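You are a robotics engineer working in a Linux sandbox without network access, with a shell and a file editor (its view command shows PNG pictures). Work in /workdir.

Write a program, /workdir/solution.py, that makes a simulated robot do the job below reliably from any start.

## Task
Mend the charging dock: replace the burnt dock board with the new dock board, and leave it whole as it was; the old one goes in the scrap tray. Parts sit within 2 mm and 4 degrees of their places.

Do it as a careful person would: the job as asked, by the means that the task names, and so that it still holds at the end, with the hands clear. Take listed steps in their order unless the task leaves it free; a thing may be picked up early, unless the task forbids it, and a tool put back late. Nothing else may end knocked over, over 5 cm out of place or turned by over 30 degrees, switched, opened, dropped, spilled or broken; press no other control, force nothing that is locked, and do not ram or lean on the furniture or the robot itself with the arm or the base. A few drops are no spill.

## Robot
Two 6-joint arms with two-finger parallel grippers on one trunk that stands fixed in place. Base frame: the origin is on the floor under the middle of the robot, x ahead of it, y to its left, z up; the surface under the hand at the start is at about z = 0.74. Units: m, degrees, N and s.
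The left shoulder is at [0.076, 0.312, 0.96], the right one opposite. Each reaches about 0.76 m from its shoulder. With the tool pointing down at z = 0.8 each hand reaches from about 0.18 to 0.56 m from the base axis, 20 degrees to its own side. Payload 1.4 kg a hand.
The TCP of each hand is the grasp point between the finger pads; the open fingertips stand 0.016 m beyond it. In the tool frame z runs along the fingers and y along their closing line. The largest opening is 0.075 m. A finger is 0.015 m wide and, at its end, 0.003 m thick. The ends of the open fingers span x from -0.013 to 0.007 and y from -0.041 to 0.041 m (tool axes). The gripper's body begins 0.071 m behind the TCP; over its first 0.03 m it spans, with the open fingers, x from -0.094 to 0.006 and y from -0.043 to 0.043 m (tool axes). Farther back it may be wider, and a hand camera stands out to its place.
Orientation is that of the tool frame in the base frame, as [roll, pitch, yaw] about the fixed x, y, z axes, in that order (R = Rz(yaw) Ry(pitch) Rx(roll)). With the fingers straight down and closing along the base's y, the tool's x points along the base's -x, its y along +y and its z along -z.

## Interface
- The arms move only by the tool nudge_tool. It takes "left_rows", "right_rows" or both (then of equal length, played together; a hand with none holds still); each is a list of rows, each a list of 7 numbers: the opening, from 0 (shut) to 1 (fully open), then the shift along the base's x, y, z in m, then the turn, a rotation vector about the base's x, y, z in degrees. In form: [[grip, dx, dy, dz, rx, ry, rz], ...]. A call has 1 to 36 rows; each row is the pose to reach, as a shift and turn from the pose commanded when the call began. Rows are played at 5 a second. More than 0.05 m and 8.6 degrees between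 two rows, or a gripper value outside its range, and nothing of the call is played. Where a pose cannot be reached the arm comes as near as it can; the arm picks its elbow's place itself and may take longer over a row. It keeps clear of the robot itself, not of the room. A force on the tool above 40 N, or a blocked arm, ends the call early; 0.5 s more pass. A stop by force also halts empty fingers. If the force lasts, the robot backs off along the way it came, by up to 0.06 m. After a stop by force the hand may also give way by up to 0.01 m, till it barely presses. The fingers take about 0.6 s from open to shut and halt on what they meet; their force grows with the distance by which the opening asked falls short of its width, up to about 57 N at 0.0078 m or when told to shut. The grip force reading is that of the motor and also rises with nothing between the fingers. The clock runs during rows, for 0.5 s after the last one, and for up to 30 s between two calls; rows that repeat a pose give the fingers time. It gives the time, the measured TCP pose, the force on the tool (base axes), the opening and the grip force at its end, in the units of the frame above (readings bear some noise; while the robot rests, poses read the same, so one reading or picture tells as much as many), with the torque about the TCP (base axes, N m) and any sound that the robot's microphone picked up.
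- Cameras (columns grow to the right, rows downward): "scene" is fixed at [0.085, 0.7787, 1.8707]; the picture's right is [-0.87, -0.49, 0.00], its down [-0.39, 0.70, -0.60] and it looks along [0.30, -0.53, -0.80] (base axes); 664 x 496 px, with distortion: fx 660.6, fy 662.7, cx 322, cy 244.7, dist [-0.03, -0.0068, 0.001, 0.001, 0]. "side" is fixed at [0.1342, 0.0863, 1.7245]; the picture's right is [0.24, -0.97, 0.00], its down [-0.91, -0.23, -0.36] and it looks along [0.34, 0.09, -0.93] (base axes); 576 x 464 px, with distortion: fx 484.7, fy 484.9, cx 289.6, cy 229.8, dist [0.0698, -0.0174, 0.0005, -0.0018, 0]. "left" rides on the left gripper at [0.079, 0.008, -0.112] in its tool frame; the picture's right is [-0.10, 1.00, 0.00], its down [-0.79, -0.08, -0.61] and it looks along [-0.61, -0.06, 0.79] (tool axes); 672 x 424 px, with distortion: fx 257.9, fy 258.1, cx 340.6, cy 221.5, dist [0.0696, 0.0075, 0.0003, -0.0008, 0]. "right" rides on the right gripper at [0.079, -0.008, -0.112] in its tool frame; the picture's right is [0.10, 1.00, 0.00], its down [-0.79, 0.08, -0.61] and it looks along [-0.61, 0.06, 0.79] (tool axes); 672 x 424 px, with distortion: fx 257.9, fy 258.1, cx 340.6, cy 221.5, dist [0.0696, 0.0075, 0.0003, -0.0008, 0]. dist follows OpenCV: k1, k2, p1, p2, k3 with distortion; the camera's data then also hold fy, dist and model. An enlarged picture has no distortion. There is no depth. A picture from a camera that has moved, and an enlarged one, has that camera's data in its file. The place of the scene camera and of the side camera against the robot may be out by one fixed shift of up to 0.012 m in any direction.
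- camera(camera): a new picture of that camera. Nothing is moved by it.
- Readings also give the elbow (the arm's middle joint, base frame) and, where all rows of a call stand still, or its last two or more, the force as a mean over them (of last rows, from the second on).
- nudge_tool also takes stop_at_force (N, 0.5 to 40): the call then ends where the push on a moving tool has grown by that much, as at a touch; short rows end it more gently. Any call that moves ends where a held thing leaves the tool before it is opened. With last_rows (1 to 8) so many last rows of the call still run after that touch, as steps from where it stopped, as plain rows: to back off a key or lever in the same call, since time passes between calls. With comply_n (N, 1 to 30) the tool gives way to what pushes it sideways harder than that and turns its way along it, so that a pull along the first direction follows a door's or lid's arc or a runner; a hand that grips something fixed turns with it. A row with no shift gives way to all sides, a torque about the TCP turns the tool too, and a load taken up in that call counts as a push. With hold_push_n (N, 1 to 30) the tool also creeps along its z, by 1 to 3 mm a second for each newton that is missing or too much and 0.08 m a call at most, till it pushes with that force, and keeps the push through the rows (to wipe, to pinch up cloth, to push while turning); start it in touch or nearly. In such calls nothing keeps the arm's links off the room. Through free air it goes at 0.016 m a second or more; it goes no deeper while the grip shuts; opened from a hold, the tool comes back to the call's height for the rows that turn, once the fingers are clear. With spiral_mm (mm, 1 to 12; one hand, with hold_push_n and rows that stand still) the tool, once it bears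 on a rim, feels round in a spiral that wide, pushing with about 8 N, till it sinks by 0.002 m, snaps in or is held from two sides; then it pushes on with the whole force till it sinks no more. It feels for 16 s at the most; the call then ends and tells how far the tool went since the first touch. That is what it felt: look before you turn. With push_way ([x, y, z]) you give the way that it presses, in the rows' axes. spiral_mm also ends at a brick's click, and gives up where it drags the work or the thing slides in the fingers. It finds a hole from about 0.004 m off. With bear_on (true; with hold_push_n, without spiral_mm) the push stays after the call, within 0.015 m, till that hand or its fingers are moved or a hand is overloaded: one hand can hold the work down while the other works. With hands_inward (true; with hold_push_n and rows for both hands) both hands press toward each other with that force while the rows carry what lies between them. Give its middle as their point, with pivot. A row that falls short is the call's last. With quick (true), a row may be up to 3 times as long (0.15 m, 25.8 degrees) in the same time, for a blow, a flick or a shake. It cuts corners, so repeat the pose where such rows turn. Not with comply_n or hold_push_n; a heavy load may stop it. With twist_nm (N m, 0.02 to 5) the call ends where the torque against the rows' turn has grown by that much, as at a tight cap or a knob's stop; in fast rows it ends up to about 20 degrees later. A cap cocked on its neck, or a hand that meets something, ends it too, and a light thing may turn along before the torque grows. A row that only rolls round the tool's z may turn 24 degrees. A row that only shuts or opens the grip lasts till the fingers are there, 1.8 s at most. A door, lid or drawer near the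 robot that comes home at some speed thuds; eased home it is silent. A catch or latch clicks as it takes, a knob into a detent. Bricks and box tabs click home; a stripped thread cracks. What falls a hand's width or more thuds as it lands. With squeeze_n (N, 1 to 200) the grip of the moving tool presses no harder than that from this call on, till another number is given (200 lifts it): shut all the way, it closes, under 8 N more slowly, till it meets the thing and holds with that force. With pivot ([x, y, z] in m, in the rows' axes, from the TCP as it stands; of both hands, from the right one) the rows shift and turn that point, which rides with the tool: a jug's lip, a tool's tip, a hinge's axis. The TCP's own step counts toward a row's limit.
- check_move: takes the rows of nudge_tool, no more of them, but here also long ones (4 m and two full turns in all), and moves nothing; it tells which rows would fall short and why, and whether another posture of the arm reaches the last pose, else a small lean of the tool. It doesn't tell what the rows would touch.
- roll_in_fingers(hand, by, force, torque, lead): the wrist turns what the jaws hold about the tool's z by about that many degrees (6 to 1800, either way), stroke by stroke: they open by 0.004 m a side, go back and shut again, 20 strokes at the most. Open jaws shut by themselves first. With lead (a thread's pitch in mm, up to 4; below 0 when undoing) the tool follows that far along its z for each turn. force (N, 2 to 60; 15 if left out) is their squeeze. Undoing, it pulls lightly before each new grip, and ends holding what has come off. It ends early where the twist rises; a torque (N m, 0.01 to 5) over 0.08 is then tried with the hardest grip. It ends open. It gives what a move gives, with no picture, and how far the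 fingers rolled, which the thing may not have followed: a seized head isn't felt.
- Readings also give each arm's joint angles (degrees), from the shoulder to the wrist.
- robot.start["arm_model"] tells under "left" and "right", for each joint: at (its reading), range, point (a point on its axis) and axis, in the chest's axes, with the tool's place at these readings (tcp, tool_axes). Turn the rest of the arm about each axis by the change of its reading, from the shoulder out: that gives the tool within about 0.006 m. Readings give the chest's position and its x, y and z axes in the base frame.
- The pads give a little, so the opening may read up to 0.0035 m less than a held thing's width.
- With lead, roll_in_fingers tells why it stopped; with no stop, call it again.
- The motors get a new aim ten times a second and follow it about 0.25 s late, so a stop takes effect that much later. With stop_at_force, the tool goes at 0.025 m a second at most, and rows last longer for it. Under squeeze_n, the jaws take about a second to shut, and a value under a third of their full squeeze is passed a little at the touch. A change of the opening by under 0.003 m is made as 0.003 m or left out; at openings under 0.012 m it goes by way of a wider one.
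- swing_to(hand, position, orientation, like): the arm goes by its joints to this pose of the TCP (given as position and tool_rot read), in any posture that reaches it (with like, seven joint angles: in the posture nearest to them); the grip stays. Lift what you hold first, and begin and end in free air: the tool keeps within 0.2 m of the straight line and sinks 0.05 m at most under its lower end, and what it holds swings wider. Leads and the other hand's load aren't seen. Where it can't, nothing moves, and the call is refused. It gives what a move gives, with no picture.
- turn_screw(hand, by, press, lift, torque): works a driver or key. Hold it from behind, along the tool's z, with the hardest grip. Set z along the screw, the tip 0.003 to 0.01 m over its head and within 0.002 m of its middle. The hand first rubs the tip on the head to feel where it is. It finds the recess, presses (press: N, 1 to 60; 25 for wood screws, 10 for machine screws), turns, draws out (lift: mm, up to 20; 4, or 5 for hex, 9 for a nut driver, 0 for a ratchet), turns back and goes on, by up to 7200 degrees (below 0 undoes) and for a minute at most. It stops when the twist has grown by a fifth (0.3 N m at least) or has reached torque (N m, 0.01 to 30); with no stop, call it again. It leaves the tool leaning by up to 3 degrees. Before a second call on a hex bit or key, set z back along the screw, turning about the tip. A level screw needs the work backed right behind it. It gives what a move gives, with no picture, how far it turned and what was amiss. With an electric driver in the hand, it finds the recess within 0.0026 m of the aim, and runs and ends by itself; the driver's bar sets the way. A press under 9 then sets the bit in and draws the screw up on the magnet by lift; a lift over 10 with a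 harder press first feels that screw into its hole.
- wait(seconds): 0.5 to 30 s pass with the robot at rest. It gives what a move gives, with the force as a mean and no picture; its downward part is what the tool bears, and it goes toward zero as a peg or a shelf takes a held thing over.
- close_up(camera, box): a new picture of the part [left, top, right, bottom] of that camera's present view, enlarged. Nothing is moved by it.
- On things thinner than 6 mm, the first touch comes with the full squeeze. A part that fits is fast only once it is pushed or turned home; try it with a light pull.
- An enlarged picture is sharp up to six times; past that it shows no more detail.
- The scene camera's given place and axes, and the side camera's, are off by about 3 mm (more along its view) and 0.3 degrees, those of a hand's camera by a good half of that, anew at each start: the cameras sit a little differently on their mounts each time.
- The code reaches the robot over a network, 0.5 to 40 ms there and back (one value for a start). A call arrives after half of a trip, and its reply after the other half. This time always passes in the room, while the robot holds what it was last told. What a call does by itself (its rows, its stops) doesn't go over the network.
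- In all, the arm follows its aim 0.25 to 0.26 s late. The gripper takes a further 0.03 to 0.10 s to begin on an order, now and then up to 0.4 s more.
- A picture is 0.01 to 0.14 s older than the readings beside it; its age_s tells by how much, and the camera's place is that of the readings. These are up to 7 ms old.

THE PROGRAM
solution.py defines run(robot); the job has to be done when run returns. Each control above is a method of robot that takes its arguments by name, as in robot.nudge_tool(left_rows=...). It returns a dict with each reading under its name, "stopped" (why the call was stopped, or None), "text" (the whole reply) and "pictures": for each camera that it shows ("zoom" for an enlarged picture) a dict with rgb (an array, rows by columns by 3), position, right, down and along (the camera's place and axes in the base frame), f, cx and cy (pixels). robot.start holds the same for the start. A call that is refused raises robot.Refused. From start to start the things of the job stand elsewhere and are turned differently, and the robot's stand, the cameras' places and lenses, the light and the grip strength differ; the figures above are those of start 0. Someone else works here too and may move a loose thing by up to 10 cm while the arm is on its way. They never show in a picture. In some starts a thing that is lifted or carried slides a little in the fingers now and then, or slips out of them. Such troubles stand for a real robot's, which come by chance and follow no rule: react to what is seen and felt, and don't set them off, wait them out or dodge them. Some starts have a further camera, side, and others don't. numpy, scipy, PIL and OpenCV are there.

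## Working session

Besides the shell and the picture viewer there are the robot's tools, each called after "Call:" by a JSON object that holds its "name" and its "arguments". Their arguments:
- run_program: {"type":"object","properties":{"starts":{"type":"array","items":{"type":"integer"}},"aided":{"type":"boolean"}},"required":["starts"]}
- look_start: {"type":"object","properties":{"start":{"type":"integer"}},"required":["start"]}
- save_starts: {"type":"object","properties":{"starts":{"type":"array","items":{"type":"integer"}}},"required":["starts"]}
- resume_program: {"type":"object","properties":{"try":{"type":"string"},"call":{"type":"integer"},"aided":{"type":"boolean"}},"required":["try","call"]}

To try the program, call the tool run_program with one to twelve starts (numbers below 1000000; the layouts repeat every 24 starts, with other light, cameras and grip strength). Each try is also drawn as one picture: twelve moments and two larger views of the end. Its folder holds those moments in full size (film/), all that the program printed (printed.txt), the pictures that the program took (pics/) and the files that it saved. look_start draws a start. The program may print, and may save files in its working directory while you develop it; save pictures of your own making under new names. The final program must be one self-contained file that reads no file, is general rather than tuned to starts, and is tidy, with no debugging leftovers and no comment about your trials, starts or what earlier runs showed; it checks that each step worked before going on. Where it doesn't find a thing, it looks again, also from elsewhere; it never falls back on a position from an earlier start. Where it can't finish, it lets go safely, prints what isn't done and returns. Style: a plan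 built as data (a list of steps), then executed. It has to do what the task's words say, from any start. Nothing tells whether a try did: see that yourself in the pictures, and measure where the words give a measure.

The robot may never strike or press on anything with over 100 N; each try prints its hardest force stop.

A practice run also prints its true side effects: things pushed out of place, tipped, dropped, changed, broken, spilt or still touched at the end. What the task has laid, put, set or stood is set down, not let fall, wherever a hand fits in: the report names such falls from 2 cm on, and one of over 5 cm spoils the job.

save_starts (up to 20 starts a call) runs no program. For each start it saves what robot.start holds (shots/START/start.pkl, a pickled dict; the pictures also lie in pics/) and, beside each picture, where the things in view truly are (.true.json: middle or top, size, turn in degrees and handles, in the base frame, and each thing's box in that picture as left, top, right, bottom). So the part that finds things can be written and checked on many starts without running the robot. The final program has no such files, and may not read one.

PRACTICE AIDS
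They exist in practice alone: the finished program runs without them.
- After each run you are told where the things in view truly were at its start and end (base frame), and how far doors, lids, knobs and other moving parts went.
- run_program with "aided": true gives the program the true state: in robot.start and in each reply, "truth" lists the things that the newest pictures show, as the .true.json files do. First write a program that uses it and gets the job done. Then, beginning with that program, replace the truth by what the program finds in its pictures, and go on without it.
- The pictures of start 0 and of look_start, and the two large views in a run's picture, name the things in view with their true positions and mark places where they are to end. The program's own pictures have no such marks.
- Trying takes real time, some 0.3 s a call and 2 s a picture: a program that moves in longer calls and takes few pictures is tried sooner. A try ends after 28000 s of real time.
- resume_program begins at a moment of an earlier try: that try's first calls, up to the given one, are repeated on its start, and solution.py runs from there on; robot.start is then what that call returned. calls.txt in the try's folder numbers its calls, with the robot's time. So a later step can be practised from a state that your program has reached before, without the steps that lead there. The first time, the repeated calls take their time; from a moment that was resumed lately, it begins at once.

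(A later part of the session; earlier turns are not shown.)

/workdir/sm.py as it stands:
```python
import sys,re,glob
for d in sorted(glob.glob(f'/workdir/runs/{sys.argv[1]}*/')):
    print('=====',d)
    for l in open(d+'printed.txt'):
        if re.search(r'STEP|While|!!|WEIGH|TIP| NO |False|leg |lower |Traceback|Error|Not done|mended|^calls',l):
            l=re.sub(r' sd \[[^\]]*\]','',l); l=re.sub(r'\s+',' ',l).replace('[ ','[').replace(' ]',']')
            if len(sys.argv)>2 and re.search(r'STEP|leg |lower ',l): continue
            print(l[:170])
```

```bash
cd /workdir; python3 sm.py 022 x; grep -h "leg" runs/022_start27/printed.txt runs/022_start31/printed.txt
```

```text
===== /workdir/runs/022_start25/
TIP -0.6429480231967882 0.7119853140494444 -2.7421398077958763 
 !! 93 nudge_tool None ['heard: pop'] 
 see#111 c319 right base NO q0.40 s0.08 c0.40 inn [0.4 -1.2 -0.1 -0.1 -0.1 0.1] (412,12,0.0 y-109.2 t0.0) err [3.1 6.3 0.2] 0.8 tt0 
 !! 341 nudge_tool None ['heard: snap'] 
The dock is mended, and the burnt board lies in the scrap tray. 
calls 376 pics 128 time 601 cpu 82 
===== /workdir/runs/022_start27/
TIP -0.6046955603273138 0.7475640853569984 -2.263734419418982 
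 !! 90 nudge_tool None ['heard: pop'] 
While trying to seat the new board: no hand can get at the new board 
While trying to seat the new board: no hand can get at the new board 
While trying to seat the new board: no hand can get at the new board 
While trying to seat the new board: no hand can get at the new board 
While trying to seat the new board: no hand can get at the new board 
While trying to seat the new board: no hand can get at the new board 
Not done: seat the new board; seat the weight; seat the cover; press the cover home; put the dock back where it stood; take the hands clear. 
calls 206 pics 83 time 366 cpu 56 
===== /workdir/runs/022_start29/
TIP 0.3368594505112083 1.3798737472684435 -2.9708717373665428 
 !! 86 nudge_tool None ['heard: pop'] 
 see#74 c188 left new board NO q0.20 s0.83 c0.43 inn [-27.7 17.5 6.8 3.3 3.4 1.9] (526,415,-16.3 y-94.8 t9.1) err [-20.9 -79. -16.2] -2.8 tt0 
While trying to seat the new board: the new board is not seen where it should be 
 see#118 c306 left base NO q0.30 s0.19 c0.42 inn [-0.9 1.6 0.3 0.3 0.2 0.3] (438,195,0.0 y-61.5 t0.0) err [8.1 -4.7 0.2] -1.5 tt0 
 see#119 c311 left base NO q0.34 s0.12 c0.40 inn [2.3 1.1 1.1 0.3 -0.2 0.1] (438,195,0.0 y-61.5 t0.0) err [8.1 -4.7 0.2] -1.5 tt0 
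 see#120 c314 left base NO q0.38 s0.08 c0.39 inn [1.7 1.1 0.1 0.2 -0.3 0.4] (438,195,0.0 y-61.5 t0.0) err [8.1 -4.7 0.2] -1.5 tt0 
 !! 337 nudge_tool None ['heard: snap'] 
The dock is mended, and the burnt board lies in the scrap tray. 
calls 371 pics 137 time 624 cpu 99 
===== /workdir/runs/022_start31/
TIP 0.5603101913852484 1.1716990522989899 -3.4964514638716957 
 !! 93 nudge_tool None ['heard: pop'] 
 !! 221 nudge_tool stopped in row 4 (left hand): the held thing left the tool; the commanded pose is now the measured one [] 
While trying to seat the new board: a move was stopped (stopped in row 4 (left hand): the held thing left the tool; the commanded pose is now the measured one) 
 see#96 c267 left base NO q0.41 s0.85 c0.75 inn [-0.5 0.4 0.1 0.3 0.2 0.1] (443,210,-0.0 y-51.5 t0.0) err [9.5 -5.8 0.1] -1.5 tt0 
While trying to seat the new board: the base is not seen where it should be 
 see#119 c329 left base NO q0.39 s0.67 c0.62 inn [2.5 -0.1 -0.2 1.3 0.4 -0.4] (440,211,-0.0 y-50.8 t0.0) err [7.3 -4.8 0.1] -0.8 tt0 
While trying to seat the cover: the base is not seen where it should be 
 see#122 c333 scene base NO q0.09 s0.37 c0.42 inn [-7.3 1.4 -0.3 0.2 0.1 -12.4] (298,-111,-0.1 y-17.4 t0.0) err [-134.9 -326.9 0.1] 32.6 tt0 
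 see#123 c334 side base NO q0.34 s0.36 c0.54 inn [-6.1 4.6 0.1 -0.2 -0.2 -7.1] (436,248,-0.0 y-133.6 t0.0) err [3.4 32. 0.1] -83.6 tt0 
 see#126 c340 left base NO q0.33 s0.31 c0.41 inn [0. -1. -1.3 -0.2 -0. -0.2] (440,211,0.0 y-50.4 t0.1) err [6.7 -5.3 0.2] -0.4 tt0 
While trying to seat the cover: the base is not seen where it should be 
 see#129 c344 scene base NO q0.10 s0.38 c0.43 inn [7. -4.1 0.2 -0. -0. 21.7] (286,-144,-0.0 y-118.5 t0.0) err [-146.8 -360. 0.1] -68.5 tt0 
 find base False in ['side', 'scene'] 
 see#140 c378 left base NO q0.35 s0.30 c0.41 inn [-0. -0.5 -1.2 -0.2 -0.1 -0.] (440,211,0.0 y-50.4 t0.1) err [6.8 -5.3 0.2] -0.4 tt0 
 see#141 c380 left base NO q0.34 s0.27 c0.40 inn [-1.2 -0.9 -0. -0.3 0.3 0.1] (440,211,0.0 y-50.4 t0.1) err [6.8 -5.3 0.2] -0.4 tt0 
 see#142 c385 left base NO q0.30 s0.19 c0.40 inn [-0.6 -0.4 -0. -0.3 0. 0.2] (440,211,0.0 y-50.4 t0.1) err [6.8 -5.3 0.2] -0.4 tt0 
 see#143 c389 left base NO q0.28 s0.24 c0.40 inn [-1.5 0.1 -1.6 0.3 0.1 -0.1] (440,211,0.0 y-50.4 t0.1) err [6.8 -5.3 0.2] -0.4 tt0 
 see#144 c392 left base NO q0.34 s0.19 c0.39 inn [-1. -0.2 -1.2 -0.5 -0.3 0.1] (440,211,0.0 y-50.4 t0.1) err [6.8 -5.3 0.2] -0.4 tt0 
 see#146 c398 left base NO q0.28 s0.39 c0.41 inn [0.4 -1.3 -1.4 -0.2 -0.1 -0.2] (440,211,0.0 y-50.4 t0.1) err [6.9 -5.2 0.2] -0.4 tt0 
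While trying to seat the cover: the base is not seen where it should be 
 see#149 c402 scene base NO q0.11 s0.37 c0.40 inn [-6.3 0.9 0.1 0.1 0. 1.2] (273,-174,0.0 y25.9 t0.1) err [-160. -390.2 0.2] 75.9 tt0 
 find base False in ['side', 'scene'] 
 see#160 c434 left base NO q0.35 s0.27 c0.39 inn [-1. 0.9 -0.9 -0.1 0.1 0.4] (440,211,0.0 y-50.4 t0.1) err [7. -5. 0.2] -0.4 tt0 
 see#161 c436 left base NO q0.34 s0.27 c0.40 inn [-0.4 -0.1 -1.2 -0.3 -0.1 -0.] (440,211,0.0 y-50.4 t0.1) err [7. -5. 0.2] -0.4 tt0 
 see#162 c441 left base NO q0.28 s0.19 c0.40 inn [-1.4 0.9 0.3 -0.2 -0.2 0.5] (440,211,0.0 y-50.4 t0.1) err [7. -5. 0.2] -0.4 tt0 
 see#163 c446 left base NO q0.30 s0.18 c0.39 inn [-1.2 0.5 -0.4 -0.6 -0.2 -0.] (440,211,0.0 y-50.4 t0.1) err [7. -5. 0.2] -0.4 tt0 
 see#164 c451 left base NO q0.34 s0.26 c0.41 inn [-0.5 0.2 -2.3 -0.1 0.1 -0.] (440,211,0.0 y-50.4 t0.1) err [7. -5. 0.2] -0.4 tt0 
 see#165 c454 left base NO q0.28 s0.08 c0.39 inn [1.5 0.1 -1.4 0.3 -0.1 0.2] (440,211,0.0 y-50.4 t0.1) err [8. -4. 0.2] -0.4 tt0 
 !! 477 nudge_tool None ['heard: snap'] 
The dock is mended, and the burnt board lies in the scrap tray. 
calls 511 pics 182 time 795 cpu 117 
===== /workdir/runs/022_start33/
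TIP -0.7988742523719744 1.9297814966737978 -3.590575183989517 
 !! 89 nudge_tool None ['right hand out of reach, approached as far as the arm can: row 1 (row 1: the arm would meet the other arm; short by 0.006 m and 0.0 degrees)'] 
 !! 90 nudge_tool stopped in row 1 (left hand): the arm was blocked (hand on something outside); the commanded pose is now the measured one [] 
While trying to pull the cover off: a move was stopped (stopped in row 1 (left hand): the arm was blocked (hand on something outside); the commanded pose is now the measu
While trying to pull the cover off: the left hand has no free way 
TIP 0.4058791182562787 1.1598954141032944 -3.4726284673291947 
 !! 137 nudge_tool None ['right hand out of reach, approached as far as the arm can: row 1 (row 1: the arm would meet the other arm; short by 0.004 m and 0.0 degrees)'] 
 !! 138 nudge_tool None ['right hand out of reach, approached as far as the arm can: row 1 (row 1: the arm would meet the other arm; short by 0.003 m and 0.0 degrees)'] 
 !! 140 nudge_tool None ['heard: pop'] 
 see#125 c368 right base NO q0.39 s0.19 c0.42 inn [0.7 -0.1 0.5 0.6 -0.1 -0.1] (347,-104,-0.0 y-91.7 t0.0) err [-7. -4.5 0.1] -1.7 tt0 
 !! 395 nudge_tool None ['heard: snap'] 
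The dock is mended, and the burnt board lies in the scrap tray. 
calls 431 pics 143 time 710 cpu 96 
===== /workdir/runs/022_start36/
While trying to pull the cover off: the right hand has met something 
TIP -0.3437184489615422 1.4189430715243687 -3.19280914918043 
 !! 130 nudge_tool None ['heard: pop'] 
 !! 145 nudge_tool stopped in row 15 (left hand): the held thing left the tool; the commanded pose is now the measured one [] 
While trying to set the cover aside: a move was stopped (stopped in row 15 (left hand): the held thing left the tool; the commanded pose is now the measured one) 
 !! 326 nudge_tool stopped in row 3 (left hand): the held thing left the tool; the commanded pose is now the measured one [] 
While trying to seat the weight: a move was stopped (stopped in row 3 (left hand): the held thing left the tool; the commanded pose is now the measured one) 
 see#116 c338 left weight NO q0.12 s1.00 c0.07 inn [0.2 -0.3 -0.4 0. 0. -0.2] (363,350,-0.8 y-60.0 t1.1) err [53.4 -85.4 -0.8] -1.0 tt0 
While trying to seat the weight: the weight is not seen where it should be 
 see#119 c343 side weight NO q0.31 s0.91 c0.50 inn [1.4 1.4 -2.3 0.1 -0.5 -0.1] (504,303,0.0 y-101.3 t0.1) err [194.4 -132.3 0.] -42.3 tt0 
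 find weight False in ['side', 'scene'] 
 see#146 c415 left base NO q0.37 s0.18 c0.42 inn [0.4 -0.3 -0.2 -0.1 -0.3 0.1] (416,155,0.0 y-60.8 t0.0) err [-3. -6.3 0.2] -0.8 tt0 
 see#147 c418 left base NO q0.40 s0.08 c0.40 inn [-0.3 0.5 -0.4 0.2 -0.1 0.2] (416,155,0.0 y-60.8 t0.0) err [-3. -6.3 0.2] -0.8 tt0 
 !! 440 nudge_tool None ['heard: snap'] 
The dock is mended, and the burnt board lies in the scrap tray. 
calls 472 pics 164 time 741 cpu 109 
  leg base left tilt 8 w56 goal 60 (380,-60,0.0 y-50.0 t0.0) t68
  leg base left tilt 8 w56 goal 60 (380,-60,0.0 y-50.0 t0.0) t91
  leg cover left tilt 0 w56 goal 934 (260,-150,0.0 y-60.0 t0.0) t208
  leg weight right tilt 0 w42 goal 529 (520,-190,0.0 y-60.0 t0.0) t226
  leg weight right tilt 0 w42 goal 539 (520,-190,0.0 y-60.0 t0.0) t253
  leg burnt board left tilt 0 w16 goal None (520,190,0.0 y-60.0 t0.0) t270
  leg burnt board left tilt 0 w16 goal None (520,190,0.0 y-60.0 t0.0) t297
  leg burnt board left tilt 39 w10 goal 14 (649,71,3.9 y-19.8 t0.0) t315
  leg burnt board left tilt 39 w10 goal 14 (649,71,3.9 y-19.8 t0.0) t334
  leg base left tilt 8 w56 goal 12 (440,220,0.0 y-50.0 t0.0) t54
  leg base left tilt 8 w56 goal 12 (440,220,0.0 y-50.0 t0.0) t82
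  leg cover left tilt 0 w56 goal 3354 (480,370,0.0 y-30.0 t0.0) t228
  leg weight left tilt 0 w42 goal 2875 (260,230,0.0 y-60.0 t0.0) t249
  leg weight left tilt 0 w42 goal 2879 (260,230,0.0 y-60.0 t0.0) t273
  leg burnt board left tilt 0 w16 goal None (440,-30,0.0 y-30.0 t0.0) t297
  leg burnt board left tilt 0 w16 goal None (420,-50,0.0 y-30.0 t0.0) t327
  leg burnt board right tilt 16 w16 goal 4 (571,-166,4.0 y-33.2 t0.0) t345
  leg burnt board right tilt 16 w16 goal 3 (571,-166,4.0 y-48.2 t0.0) t367
  leg new board left tilt 45 w16 goal None (320,410,0.0 y60.0 t0.0) t386
  leg new board left tilt 45 w16 goal None (320,410,0.0 y60.0 t0.0) t410
  leg new board left tilt 45 w16 goal None (320,410,0.0 y60.0 t0.0) t425
  leg new board left tilt 0 w10 goal 0 (442,210,4.4 y-51.5 t0.0) t439
  leg new board left tilt 0 w10 goal 0 (442,210,4.4 y-51.6 t0.0) t455
  leg weight left tilt 0 w42 goal 0 (435,211,11.3 y-50.6 t0.1) t488
  leg weight left tilt 0 w42 goal 0 (435,211,11.3 y-50.6 t0.1) t502
  leg cover left tilt 0 w56 goal 0 (440,211,10.2 y-50.7 t0.0) t539
  leg cover left tilt 0 w56 goal 0 (440,211,10.2 y-50.8 t0.0) t555
  leg cover left tilt 0 w56 goal 0 (440,213,10.2 y-50.2 t0.0) t570
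  leg cover left tilt 0 w56 goal 3283 (480,410,0.0 y-30.0 t0.0) t585
  leg cover left tilt 0 w56 goal 0 (440,211,10.2 y-50.4 t0.1) t604
  leg cover left tilt 0 w56 goal 0 (440,211,10.2 y-50.4 t0.1) t621
  leg cover left tilt 0 w56 goal 3442 (440,390,0.0 y-30.0 t0.0) t664
  leg cover left tilt 0 w56 goal 0 (440,211,10.2 y-50.4 t0.1) t680
  leg cover left tilt 0 w56 goal 0 (440,211,10.2 y-50.4 t0.1) t697
  leg cover left tilt 0 w56 goal 0 (439,211,11.4 y-50.5 t0.1) t735
  leg base left tilt 16 w56 goal 12 (544,182,0.0 y-55.1 t0.0) t763
  leg base left tilt 16 w56 goal 12 (544,182,0.0 y-55.1 t0.0) t780
```

View /workdir/runs/022_start27/film.png

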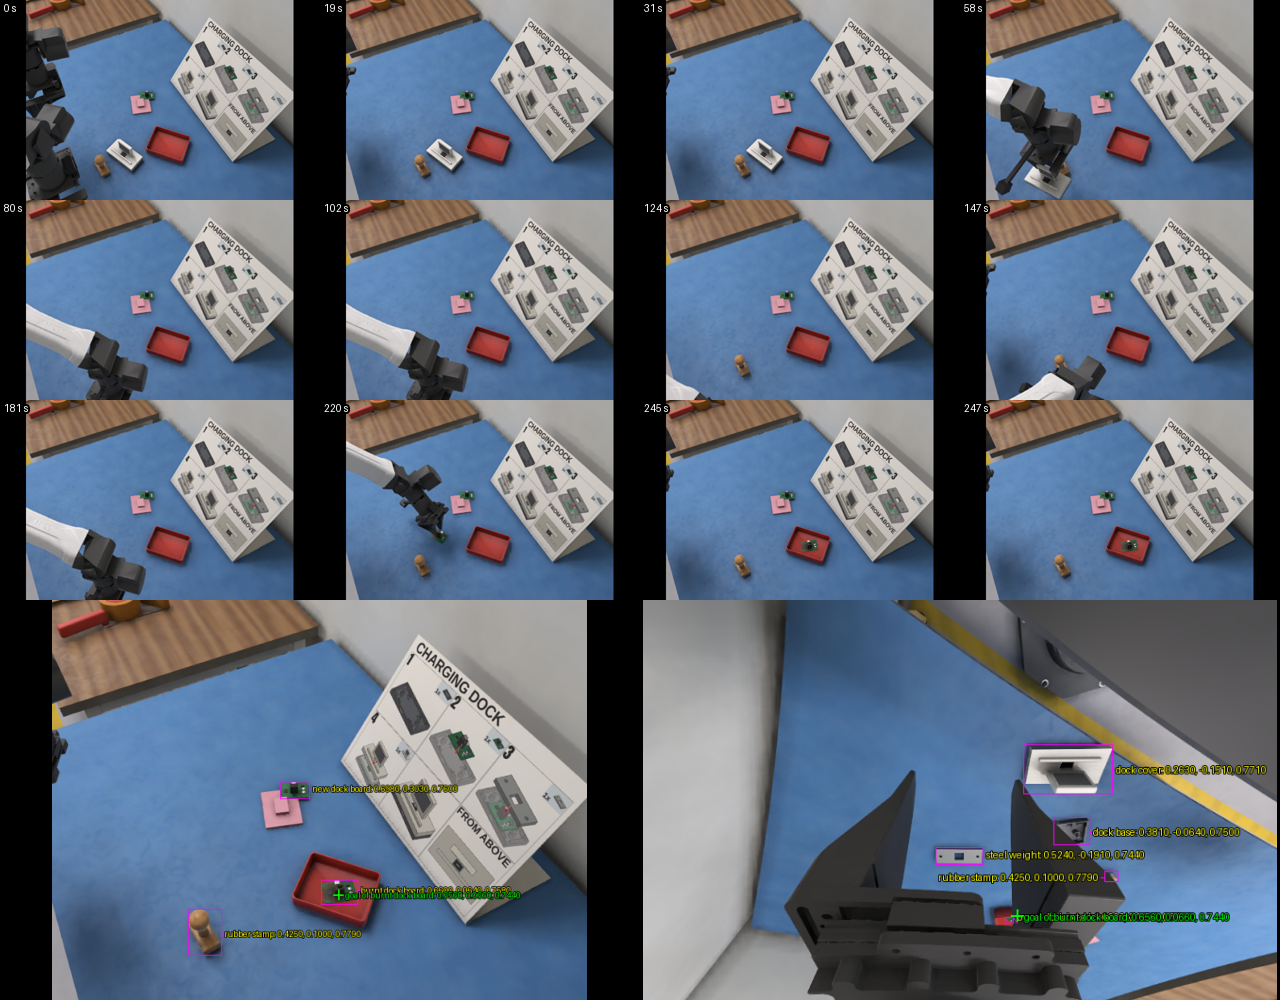

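```bash
cd /workdir && ls && wc -l src/* && cat src/p0_math.py src/p1_shapes.py
```

```text
arm.py
b1.py
b2.py
b3.py
b4.py
b5.py
ba.py
baseviews.pkl
boardviews.pkl
build.sh
crop.py
dev.py
devhooks.py
dockviews.pkl
ed.py
exp1.py
exp2.py
exp3.py
exp4.py
exp5.py
exp6.py
exp7.py
exp8.py
exp9.py
exp_lib.py
exp_lib2.py
exp_lib3.py
hand0.py
kin.py
lg.py
models0.py
mont.py
pics
play.pkl
refit.py
runs
shape0.py
shots
sm.py
solution.py
src
start0
t1.py
t10.py
t11.py
t12.py
t13.py
t14.py
t15.py
t16.py
t2.py
t3.py
t4.py
t5.py
t6.py
t7.py
t8.py
t9.py
tab.py
twohand.pkl
v
weightviews.pkl
  103 src/p0_math.py
  325 src/p1_shapes.py
   94 src/p2_arm.py
  238 src/p3_vision.py
  138 src/p4_world.py
  284 src/p5_plan.py
  270 src/p6_rig.py
  436 src/p7_job.py
 1888 total
"""Mend the charging dock: swap its burnt board for the new one.

The dock is a stack: base, board, steel weight, push-fit cover. Every thing is found by fitting
its model to the pictures; one filter holds the things' poses together with the errors of the
arms and cameras. The job itself is the list PLAN at the end of this file.
Units are metres and radians, except in the models (mm) and where degrees are named.
"""
import contextlib
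import copy
import itertools
import math
from collections import namedtuple
from functools import lru_cache

import cv2
import numpy as np
from scipy.spatial import ConvexHull, cKDTree
from scipy.spatial.transform import Rotation

MM = 0.001
DEG = math.pi / 180
TABLE = 0.74
HANDS = ('left', 'right')
OPEN = 0.075
X, Y, Z = np.eye(3)
DOWN = np.diag([-1.0, 1.0, -1.0])


class Mishap(Exception):
    """Something went wrong that another attempt may put right."""


# ---------------------------------------------------------------- poses (all take stacks, too)

def norm(v):
    return np.linalg.norm(v, axis=-1)


def unit(v):
    return v / np.maximum(norm(v), 1e-12)[..., None]


def turn(axis, angle):
    angle = np.asarray(angle, float)[..., None, None]
    K = np.cross(np.eye(3), np.asarray(axis, float)[..., None, :])
    return np.eye(3) + np.sin(angle) * K + (1 - np.cos(angle)) * (K @ K)


def pose(R=np.eye(3), p=(0, 0, 0)):
    p = np.asarray(p, float)
    T = np.zeros(np.broadcast_shapes(R.shape[:-2], p.shape[:-1]) + (4, 4))
    T[..., :3, :3], T[..., :3, 3], T[..., 3, 3] = R, p, 1
    return T


def shift(x=0.0, y=0.0, z=0.0):
    return pose(p=np.stack(np.broadcast_arrays(x, y, z), -1))


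def flat(x, y, yaw, z=TABLE):
    return shift(x, y, z) @ pose(turn(Z, yaw))


def inv(T):
    R = np.swapaxes(T[..., :3, :3], -1, -2)
    return pose(R, -(R @ T[..., :3, 3:])[..., 0])


def apply(T, P):
    return P @ np.swapaxes(T[..., :3, :3], -1, -2) + T[..., None, :3, 3]


def twist(x):
    return pose(turn(unit(x[..., 3:]), norm(x[..., 3:])), x[..., :3])


def rotvec(R):
    return Rotation.from_matrix(R).as_rotvec()


def between(A, B):
    """The shift and turn that lead from pose A to pose B, in A's axes."""
    T = inv(A) @ B
    return np.concatenate([T[..., :3, 3], rotvec(T[..., :3, :3])], -1)


def heading(T):
    return np.arctan2(T[..., 1, 0], T[..., 0, 0])


def wrap(angle, period=2 * math.pi):
    return (angle + period / 2) % period - period / 2


def spread(mm, degrees):
    """A covariance from standard deviations along and about three axes."""
    return np.diag(np.concatenate([np.ones(3) * mm * MM, np.ones(3) * degrees * DEG]) ** 2)


def thin(count, most):
    """At most so many evenly spread indices."""
    return np.linspace(0, count - 1, min(count, most)).round().astype(int)


# ---------------------------------------------------------------- models of the things

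AROUND = unit(np.array([d for d in itertools.product((-1, 0, 1), repeat=3) if any(d)], float))

# Mean and spread of (brightness, blue over red, green) against the table's own, in log units.
MATERIALS = {
    'table': ((-0.05, 0.0, 0.0), (0.5, 0.16, 0.1)),
    'white': ((0.45, -0.62, -0.02), (0.33, 0.17, 0.08)),
    'steel': ((0.3, -0.57, -0.03), (0.4, 0.16, 0.08)),
    'grey': ((-0.2, -0.53, -0.04), (0.36, 0.15, 0.08)),
    'black': ((-0.7, -0.62, -0.03), (0.36, 0.18, 0.09)),
    'brown': ((-0.6, -0.86, 0.0), (0.4, 0.2, 0.14)),
    'green': ((-0.25, -0.4, 0.4), (0.42, 0.2, 0.2)),
    'wood': ((0.0, -1.22, 0.02), (0.42, 0.22, 0.09)),
    'red': ((-0.25, -1.55, -0.42), (0.45, 0.38, 0.16)),
    'pink': ((0.4, -0.85, -0.2), (0.4, 0.17, 0.08)),
    'paper': ((0.3, -0.71, -0.01), (0.55, 0.14, 0.08)),
}
MATERIAL = {name: i for i, name in enumerate(MATERIALS)}


def cuboid(x, y, z):
    return np.array(list(itertools.product(x, y, z)), float)


def grown(corners, margin):
    return (corners[:, None] + margin * AROUND).reshape(-1, 3)


def sparse(P, spacing):
    return P[np.sort(np.unique(np.floor(P / spacing + 0.37), axis=0, return_index=True)[1])]


class Solid:
    """A convex body."""

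    def __init__(self, corners):
        hull = ConvexHull(corners)
        self.corners, self.triangles = corners[hull.vertices], corners[hull.simplices]
        self.normals = np.unique(hull.equations[:, :3].round(5) + 0.0, axis=0)
        self.offsets = (corners @ self.normals.T).max(0)
        self.bevels = np.unique(np.vstack([self.normals, AROUND.round(5)]), axis=0)
        self.reach = (corners @ self.bevels.T).max(0)
        self.low, self.high = corners.min(0), corners.max(0)

    def distance(self, P):
        return (P @ self.bevels.T - self.reach).max(-1)

    def surface(self, spacing):
        points = [self.corners]
        for tri in self.triangles:
            n = int(norm(tri - np.roll(tri, 1, 0)).max() / spacing) + 2
            points.append(np.array([(i, j, n - i - j) for i in range(n + 1) for j in range(n + 1 - i)]) @ tri / n)
        return np.vstack(points)


class Shape:
    """A thing as solids, points on its edges and spots of colour. It is drawn up in mm."""

    def __init__(self, grain=5.0, ground=('table',)):
        self.grain, self.ground = grain, tuple(MATERIAL[name] for name in ground)
        self.solids, self.edges, self.spots = [], np.zeros((0, 16)), np.zeros((0, 7))

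    def solid(self, corners, material=None):
        solid = Solid(np.array(corners, float) * MM)
        self.solids.append(solid)
        if material:
            P = solid.surface(0.6 * self.grain * MM)
            depth = P @ solid.normals.T - solid.offsets
            spots = np.c_[P, solid.normals[depth.argmax(1)], np.full(len(P), MATERIAL[material])]
            self.spots = np.vstack([self.spots, sparse(spots[np.sort(depth)[:, -2] < -0.6 * MM], self.grain * MM)])

    def paint(self, x, y, z, material):
        low, high = np.transpose([x, y, z]) * MM
        self.spots[((self.spots[:, :3] >= low) & (self.spots[:, :3] <= high)).all(1), 6] = MATERIAL[material]

    def edge(self, a, b, faces=(Z, Z), weight=1.0, radius=0.0, crease=1.0, owner=-1):
        """An edge between two faces; `crease` is how well it shows where both faces are in view."""
        a, b = np.array(a, float), np.array(b, float)
        length, along = norm(b - a), unit(b - a)
        end = min(radius + 0.7, 0.3 * length)
        n = max(1, round((length - 2 * end) / (0.3 * self.grain)))
        P = a + (end + (np.arange(n)[:, None] + 0.5) / n * (length - 2 * end)) * along
        rest = np.tile([*along, *faces[0], *faces[1], radius * MM, weight, crease, owner], (n, 1))
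        self.edges = np.vstack([self.edges, np.c_[P * MM, rest]])

    def outline(self, corners, normal=Z, weight=1.0):
        for a, b in zip(corners, corners[1:] + corners[:1]):
            self.edge(a, b, (normal, normal), weight)

    def rectangle(self, x, y, z, weight=1.0):
        self.outline([(x[0], y[0], z), (x[1], y[0], z), (x[1], y[1], z), (x[0], y[1], z)], Z, weight)

    def label(self, x, y, z, weight=1.0):
        self.outline([(-x, y, z[0]), (x, y, z[0]), (x, y, z[1]), (-x, y, z[1])], -Y, weight)

    def ring(self, x, y, z, radius, weight=1.0):
        angles = np.linspace(0, 2 * math.pi, max(8, round(4 * radius)), endpoint=False)
        self.outline([(x + radius * math.cos(a), y + radius * math.sin(a), z) for a in angles], Z, weight)

    def wires(self, x, y, z, weight=1.0, radius=0.0, crease=1.0, foot=0.5, owner=-1):
        """The twelve edges of a box; those at its foot count `foot` times as much."""
        limits = np.sort(np.array([x, y, z], float))
        for (i, j, k), sj, sk in itertools.product(((0, 1, 2), (1, 0, 2), (2, 0, 1)), (0, 1), (0, 1)):
            ends = np.zeros((2, 3))
            ends[:, i], ends[:, j], ends[:, k] = limits[i], limits[j, sj], limits[k, sk]
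            faces = np.eye(3)[[j, k]] * [[2 * sj - 1], [2 * sk - 1]]
            if k == 2 and sk == 0:
                self.edge(*ends, faces, weight * foot, owner=owner)
            else:
                self.edge(*ends, faces, weight, radius, crease, owner)

    def block(self, x, y, z, material, **look):
        self.wires(x, y, z, owner=len(self.solids), **look)
        self.solid(cuboid(x, y, z), material)

    def frame(self, x, y, z, inner_x, inner_y, material):
        """The solids of a box with an opening through it from above."""
        for i in (0, 1):
            self.solid(cuboid(x, (y[i], inner_y[i]), z), material)
            self.solid(cuboid((x[i], inner_x[i]), y, z), material)

    def finish(self):
        most = max(len(s.normals) for s in self.solids)
        pad = [np.arange(most) % len(s.normals) for s in self.solids]
        self.normals = np.array([s.normals[i] for s, i in zip(self.solids, pad)])
        self.offsets = np.array([s.offsets[i] for s, i in zip(self.solids, pad)])
        corners = np.vstack([s.corners for s in self.solids])
        self.low, self.high = corners.min(0), corners.max(0)
        self.corners = cuboid(*np.transpose([self.low, self.high]))
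        gap = self.grain * MM
        self.spots = self.spots[self.distance(self.spots[:, :3] + 0.5 * MM * self.spots[:, 3:6]) > 0.2 * MM]
        self.cloud = sparse(np.vstack([corners] + [s.surface(1.5 * gap) for s in self.solids]), 1.5 * gap)
        halo = grown(sparse(np.vstack([corners] + [s.surface(gap) for s in self.solids]), gap), gap)
        halo[:, 2] = np.maximum(halo[:, 2], 0)
        self.halo = sparse(halo[self.distance(halo) > 0.85 * gap], 1.2 * gap)
        return self

    def distance(self, P, far=0.1):
        """How far the points lie from the thing; beyond `far`, from its bounding box."""
        out = norm(np.maximum(np.maximum(self.low - P, P - self.high), 0))
        near = out < far
        Q, best = P[near], np.full(near.sum(), np.inf)
        for solid in self.solids:
            best = np.minimum(best, solid.distance(Q))
        out[near] = best
        return out

    def hides(self, P, eye, owner=None, margin=-0.15 * MM):
        """Which of the lines from the points to the eye pass through the thing."""
        normals = self.normals.reshape(-1, 3).T
        layout = (len(P),) + self.offsets.shape
        rate = ((eye - P) @ normals).reshape(layout)
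        share = (self.offsets + margin - (P @ normals).reshape(layout)) / np.where(rate == 0, 1e-12, rate)
        hit = np.where(rate < 0, share, 0).max(2) < np.where(rate >= 0, share, 1).min(2)
        if owner is not None:
            hit &= np.arange(len(self.solids)) != owner[:, None]
        return hit.any(1)

    def edges_from(self, eye):
        """Points, directions and weights of the edges that show from the eye."""
        P, along, A, B = (self.edges[:, i:i + 3] for i in (0, 3, 6, 9))
        radius, weight, crease, owner = self.edges[:, 12:].T
        view = unit(eye - P)
        a, b = (A * view).sum(1), (B * view).sum(1)
        across = unit(np.cross(along, view))
        both = (a > 0) & (b > 0)
        out = np.where(both[:, None], unit(A + B), np.sign((across * (A + B)).sum(1))[:, None] * across)
        P = P + radius[:, None] * (out - A - B)
        weight = weight * np.where(both, crease, 1.0) * norm(np.cross(along, view))
        keep = (np.maximum(a, b) > 0.08) & (weight > 0.05)
        keep[keep] = ~self.hides(P[keep], eye, owner[keep])
        return P[keep], along[keep], weight[keep]

    def spots_from(self, eye):
        """Points, materials and apparent areas of the spots that show from the eye."""
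        facing = (unit(eye - self.spots[:, :3]) * self.spots[:, 3:6]).sum(1)
        keep = facing > 0.2
        keep[keep] = ~self.hides(self.spots[keep, :3], eye)
        return self.spots[keep, :3], self.spots[keep, 6].astype(int), facing[keep] * self.grain ** 2


def base_shape():
    s = Shape()
    s.frame((-56, 56), (-29, 29), (0, 10.2), (-53.7, 53.7), (-26.7, 26.7), 'grey')
    s.solid(cuboid((-56, 56), (-29, 29), (0, 2.4)), 'grey')
    s.wires((-56, 56), (-29, 29), (0, 10.2))
    s.rectangle((-53.7, 53.7), (-26.7, 26.7), 10.2)
    s.label(7.1, -29, (2.7, 7.8), 2)
    for a in (-1, 1):
        s.block((51.1 * a, 52.4 * a), (-18, 18), (2.4, 13.9), None, weight=0.4, foot=0)
        s.solid(cuboid((34 * a, 42 * a), (-4, 4), (2.4, 11.4)))
        s.solid(cuboid((36.5 * a, 39.5 * a), (-1.5, 1.5), (11.4, 20.3)))
        s.ring(38 * a, 0, 11.6, 5.5, 0.7)
        s.ring(38 * a, 0, 20.3, 1.6, 0.7)
        for b in (-1, 1):
            s.block((35 * a, 45 * a), (24.1 * b, 26.3 * b), (2.4, 13.9), None, weight=0.4, foot=0)
            s.rectangle((29.4 * a, 30.3 * a), (14.4 * b, 22.3 * b), 9, 0.4)
            s.rectangle((22.4 * a, 29.4 * a), (21.4 * b, 22.3 * b), 9, 0.4)
            s.ring(23 * a, 15 * b, 4.6, 2.4, 0.7)
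    return s.finish()


def board_shape(burnt):
    s = Shape(4, ('table', 'pink', 'red'))
    s.block((-28, 28), (-20, 20), (0, 1.6), 'green')
    if burnt:
        s.paint((-28, -2), (-14, 13), (0, 2), 'brown')
    s.block((-8, 8), (-9, 1), (1.6, 22), 'brown' if burnt else 'black', radius=0.8, crease=0.2, foot=0.7)
    s.block((-4, 4), (-5.2, -2.8), (22, 28.6), 'brown' if burnt else 'steel', radius=0.8, crease=0.5, foot=0)
    s.block((-4.4, 4.4), (13, 20), (1.6, 4.8), 'white', radius=0.8, crease=0, foot=0.3)
    s.block((14, 21), (7, 14), (1.6, 5), 'grey', radius=0.5, crease=0)
    s.block((-21, -13), (-5, 3), (1.6, 3), 'black', crease=0, weight=0.3 if burnt else 1)
    for y in (-9, 0):
        s.solid(cuboid((16.7, 21.3), (y - 2.3, y + 2.3), (1.6, 6.2)), 'green')
        s.paint((16, 22), (y - 3, y + 3), (6.1, 6.3), 'white')
        s.ring(19, y, 6.2, 3.1)
    return s.finish()


def weight_shape():
    s = Shape()
    s.frame((-47, 47), (-21, 21), (0, 8), (-9.6, 9.6), (-10.6, 10.6), 'steel')
    s.wires((-47, 47), (-21, 21), (0, 8), foot=0.4)
    s.rectangle((-9.6, 9.6), (-10.6, 10.6), 8)
    for x in (-38, 38):
        s.ring(x, 0, 8, 3.5, 1.5)
    return s.finish()


def cover_shape():
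    s = Shape()
    s.frame((-56, 56), (-29, 29), (0, 10.4), (-53.7, 53.7), (-26.7, 26.7), 'white')
    s.frame((-56, 56), (-29, 29), (10.4, 12.4), (-9, 9), (-10, 2), 'white')
    s.wires((-56, 56), (-29, 29), (0, 12.4), foot=0.8)
    s.rectangle((-9, 9), (-10, 2), 12.4)
    s.block((-27.8, 27.8), (4.3, 14.5), (12.4, 61.7), 'white', radius=1.8, crease=0, foot=0, weight=0.7)
    s.block((-43.5, 43.5), (-16.7, -12), (12.4, 18.2), 'white', radius=0.5, crease=0, foot=0, weight=0.2)
    s.label(22, 3.7, (23.8, 56))
    s.paint((-22, 22), (3, 5), (23.8, 56), 'grey')
    return s.finish()


def tray_shape():
    s = Shape(7)
    s.frame((-65, 65), (-50, 50), (0, 28), (-62, 62), (-47, 47), 'red')
    s.solid(cuboid((-65, 65), (-50, 50), (0, 4)), 'red')
    for a in (-1, 1):
        s.edge((-56, 50 * a, 28), (56, 50 * a, 28), (Z, a * Y), radius=1.2, crease=0.3, owner=(a + 1))
        s.edge((65 * a, -41, 28), (65 * a, 41, 28), (Z, a * X), radius=1.2, crease=0.3, owner=(a + 2))
        s.edge((-54, 49 * a, 0), (54, 49 * a, 0), (-Z, a * Y), weight=0.4, owner=(a + 1))
    return s.finish()


def rest_shape():
    s = Shape(6)
    s.block((-45, 45), (-36, 36), (0, 5.5), 'pink')
    s.block((-19, 19), (-13, 13), (5.5, 14), 'pink', weight=0.6)
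    return s.finish()


def stamp_shape():
    s = Shape()
    s.block((-31, 31), (-16, 16), (0, 16), 'wood', radius=2.8, crease=0.2, foot=0.2)
    s.solid(cuboid((-7, 7), (-7, 7), (16, 50)), 'wood')
    s.solid(cuboid((-14, 14), (-14, 14), (50, 78)))
    knob = unit(AROUND[AROUND[:, 2] > -0.1])
    s.spots = np.vstack([s.spots, np.c_[(knob * 16.5 + (0, 0, 62)) * MM, knob, np.full(len(knob), MATERIAL['wood'])]])
    return s.finish()


def leaflet_shape():
    s = Shape(18)
    sheet = [(-210, -96.5, 0), (210, -96.5, 0), (210, 37.5, 265), (-210, 37.5, 265)]
    s.solid(sheet + [(x, y + 2, z) for x, y, z in sheet], 'paper')
    s.solid([(x, y, z) for x in (-205, 205) for y, z in ((-90, 0), (96, 0), (-5, 170))], 'paper')
    s.outline(sheet, unit(np.array([0, -265, 134.0])))
    return s.finish()


# Height of each part's foot over the base's, when it is in its seat.
SEATS = {'burnt board': 4.4 * MM, 'new board': 4.4 * MM, 'weight': 11.4 * MM, 'cover': 10.2 * MM}
DRAWINGS = {'leaflet': leaflet_shape, 'tray': tray_shape, 'rest': rest_shape, 'stamp': stamp_shape,
            'base': base_shape, 'cover': cover_shape, 'weight': weight_shape,
            'new board': lambda: board_shape(False), 'burnt board': lambda: board_shape(True)}


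@lru_cache(None)
def model(name):
    return DRAWINGS[name]()


def fingertip_shape(opening):
    """The outline of the fingertips as the hand's camera sees them, in the tool frame."""
    s = Shape(3)
    half = opening / MM / 2
    for a in (-1, 1):
        inner, outer = a * (half + 0.2), a * (half + 3.05)
        s.edge((6.2, outer, 14.5), (6.2, a * (half + 6.55), -5), (X, X))
        s.edge((6.2, inner, 15.5), (6.2, outer, 15.5), (X, X), 3)
        s.edge((5.2, inner, 15.5), (-4.6, inner, 15.5), (X, X))
        s.edge((-4.6, inner, 15.5), (-18.3, inner, 0), (X, X))
    return s.edges[:, :3], s.edges[:, 3:6], s.edges[:, 13]


def hand_pieces(hand, opening):
    """Corners of the gripper's convex pieces in the tool frame: fingers and body, then wrist and camera."""
    profiles = [[(7, 16, 3), (-4.5, 16, 3), (-26, -7, 7), (7, -7, 7)],
                [(7, -7, 7), (-26, -7, 7), (-52, -29, 15), (-52, -62, 24), (7, -62, 27), (7, -50, 27)],
                [(-52, -29, 15), (-92, -44, 22), (-92, -62, 22), (-52, -62, 24)]]
    pieces = [[(x, a * (opening / MM / 2 + y), z) for x, z, thickness in profile for y in (0, thickness)]
              for profile in profiles for a in (-1, 1)]
    side = 8 if hand == 'left' else -8
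    pieces += [cuboid((-94, 8), (-43, 43), (-80, -62)), cuboid((-94, -73), (-15, 15), (-102, -80)),
               [(30 * math.cos(a) - 44, 30 * math.sin(a), z) for a in np.arange(10) * math.pi / 5 for z in (-170, -80)],
               cuboid((-15, 75), (side - 5, side + 5), (-122, -112)), cuboid((72, 99), (side - 11, side + 11), (-133, -105))]
    return [np.array(piece, float) * MM for piece in pieces]


@lru_cache(None)
def hand_cloud(hand, opening_mm):
    solids = [Solid(piece) for piece in hand_pieces(hand, opening_mm * MM)]
    return np.vstack([sparse(solid.surface(size * MM), size * MM) for solid, size in zip(solids, (6, 6) + (12,) * 9)])
```

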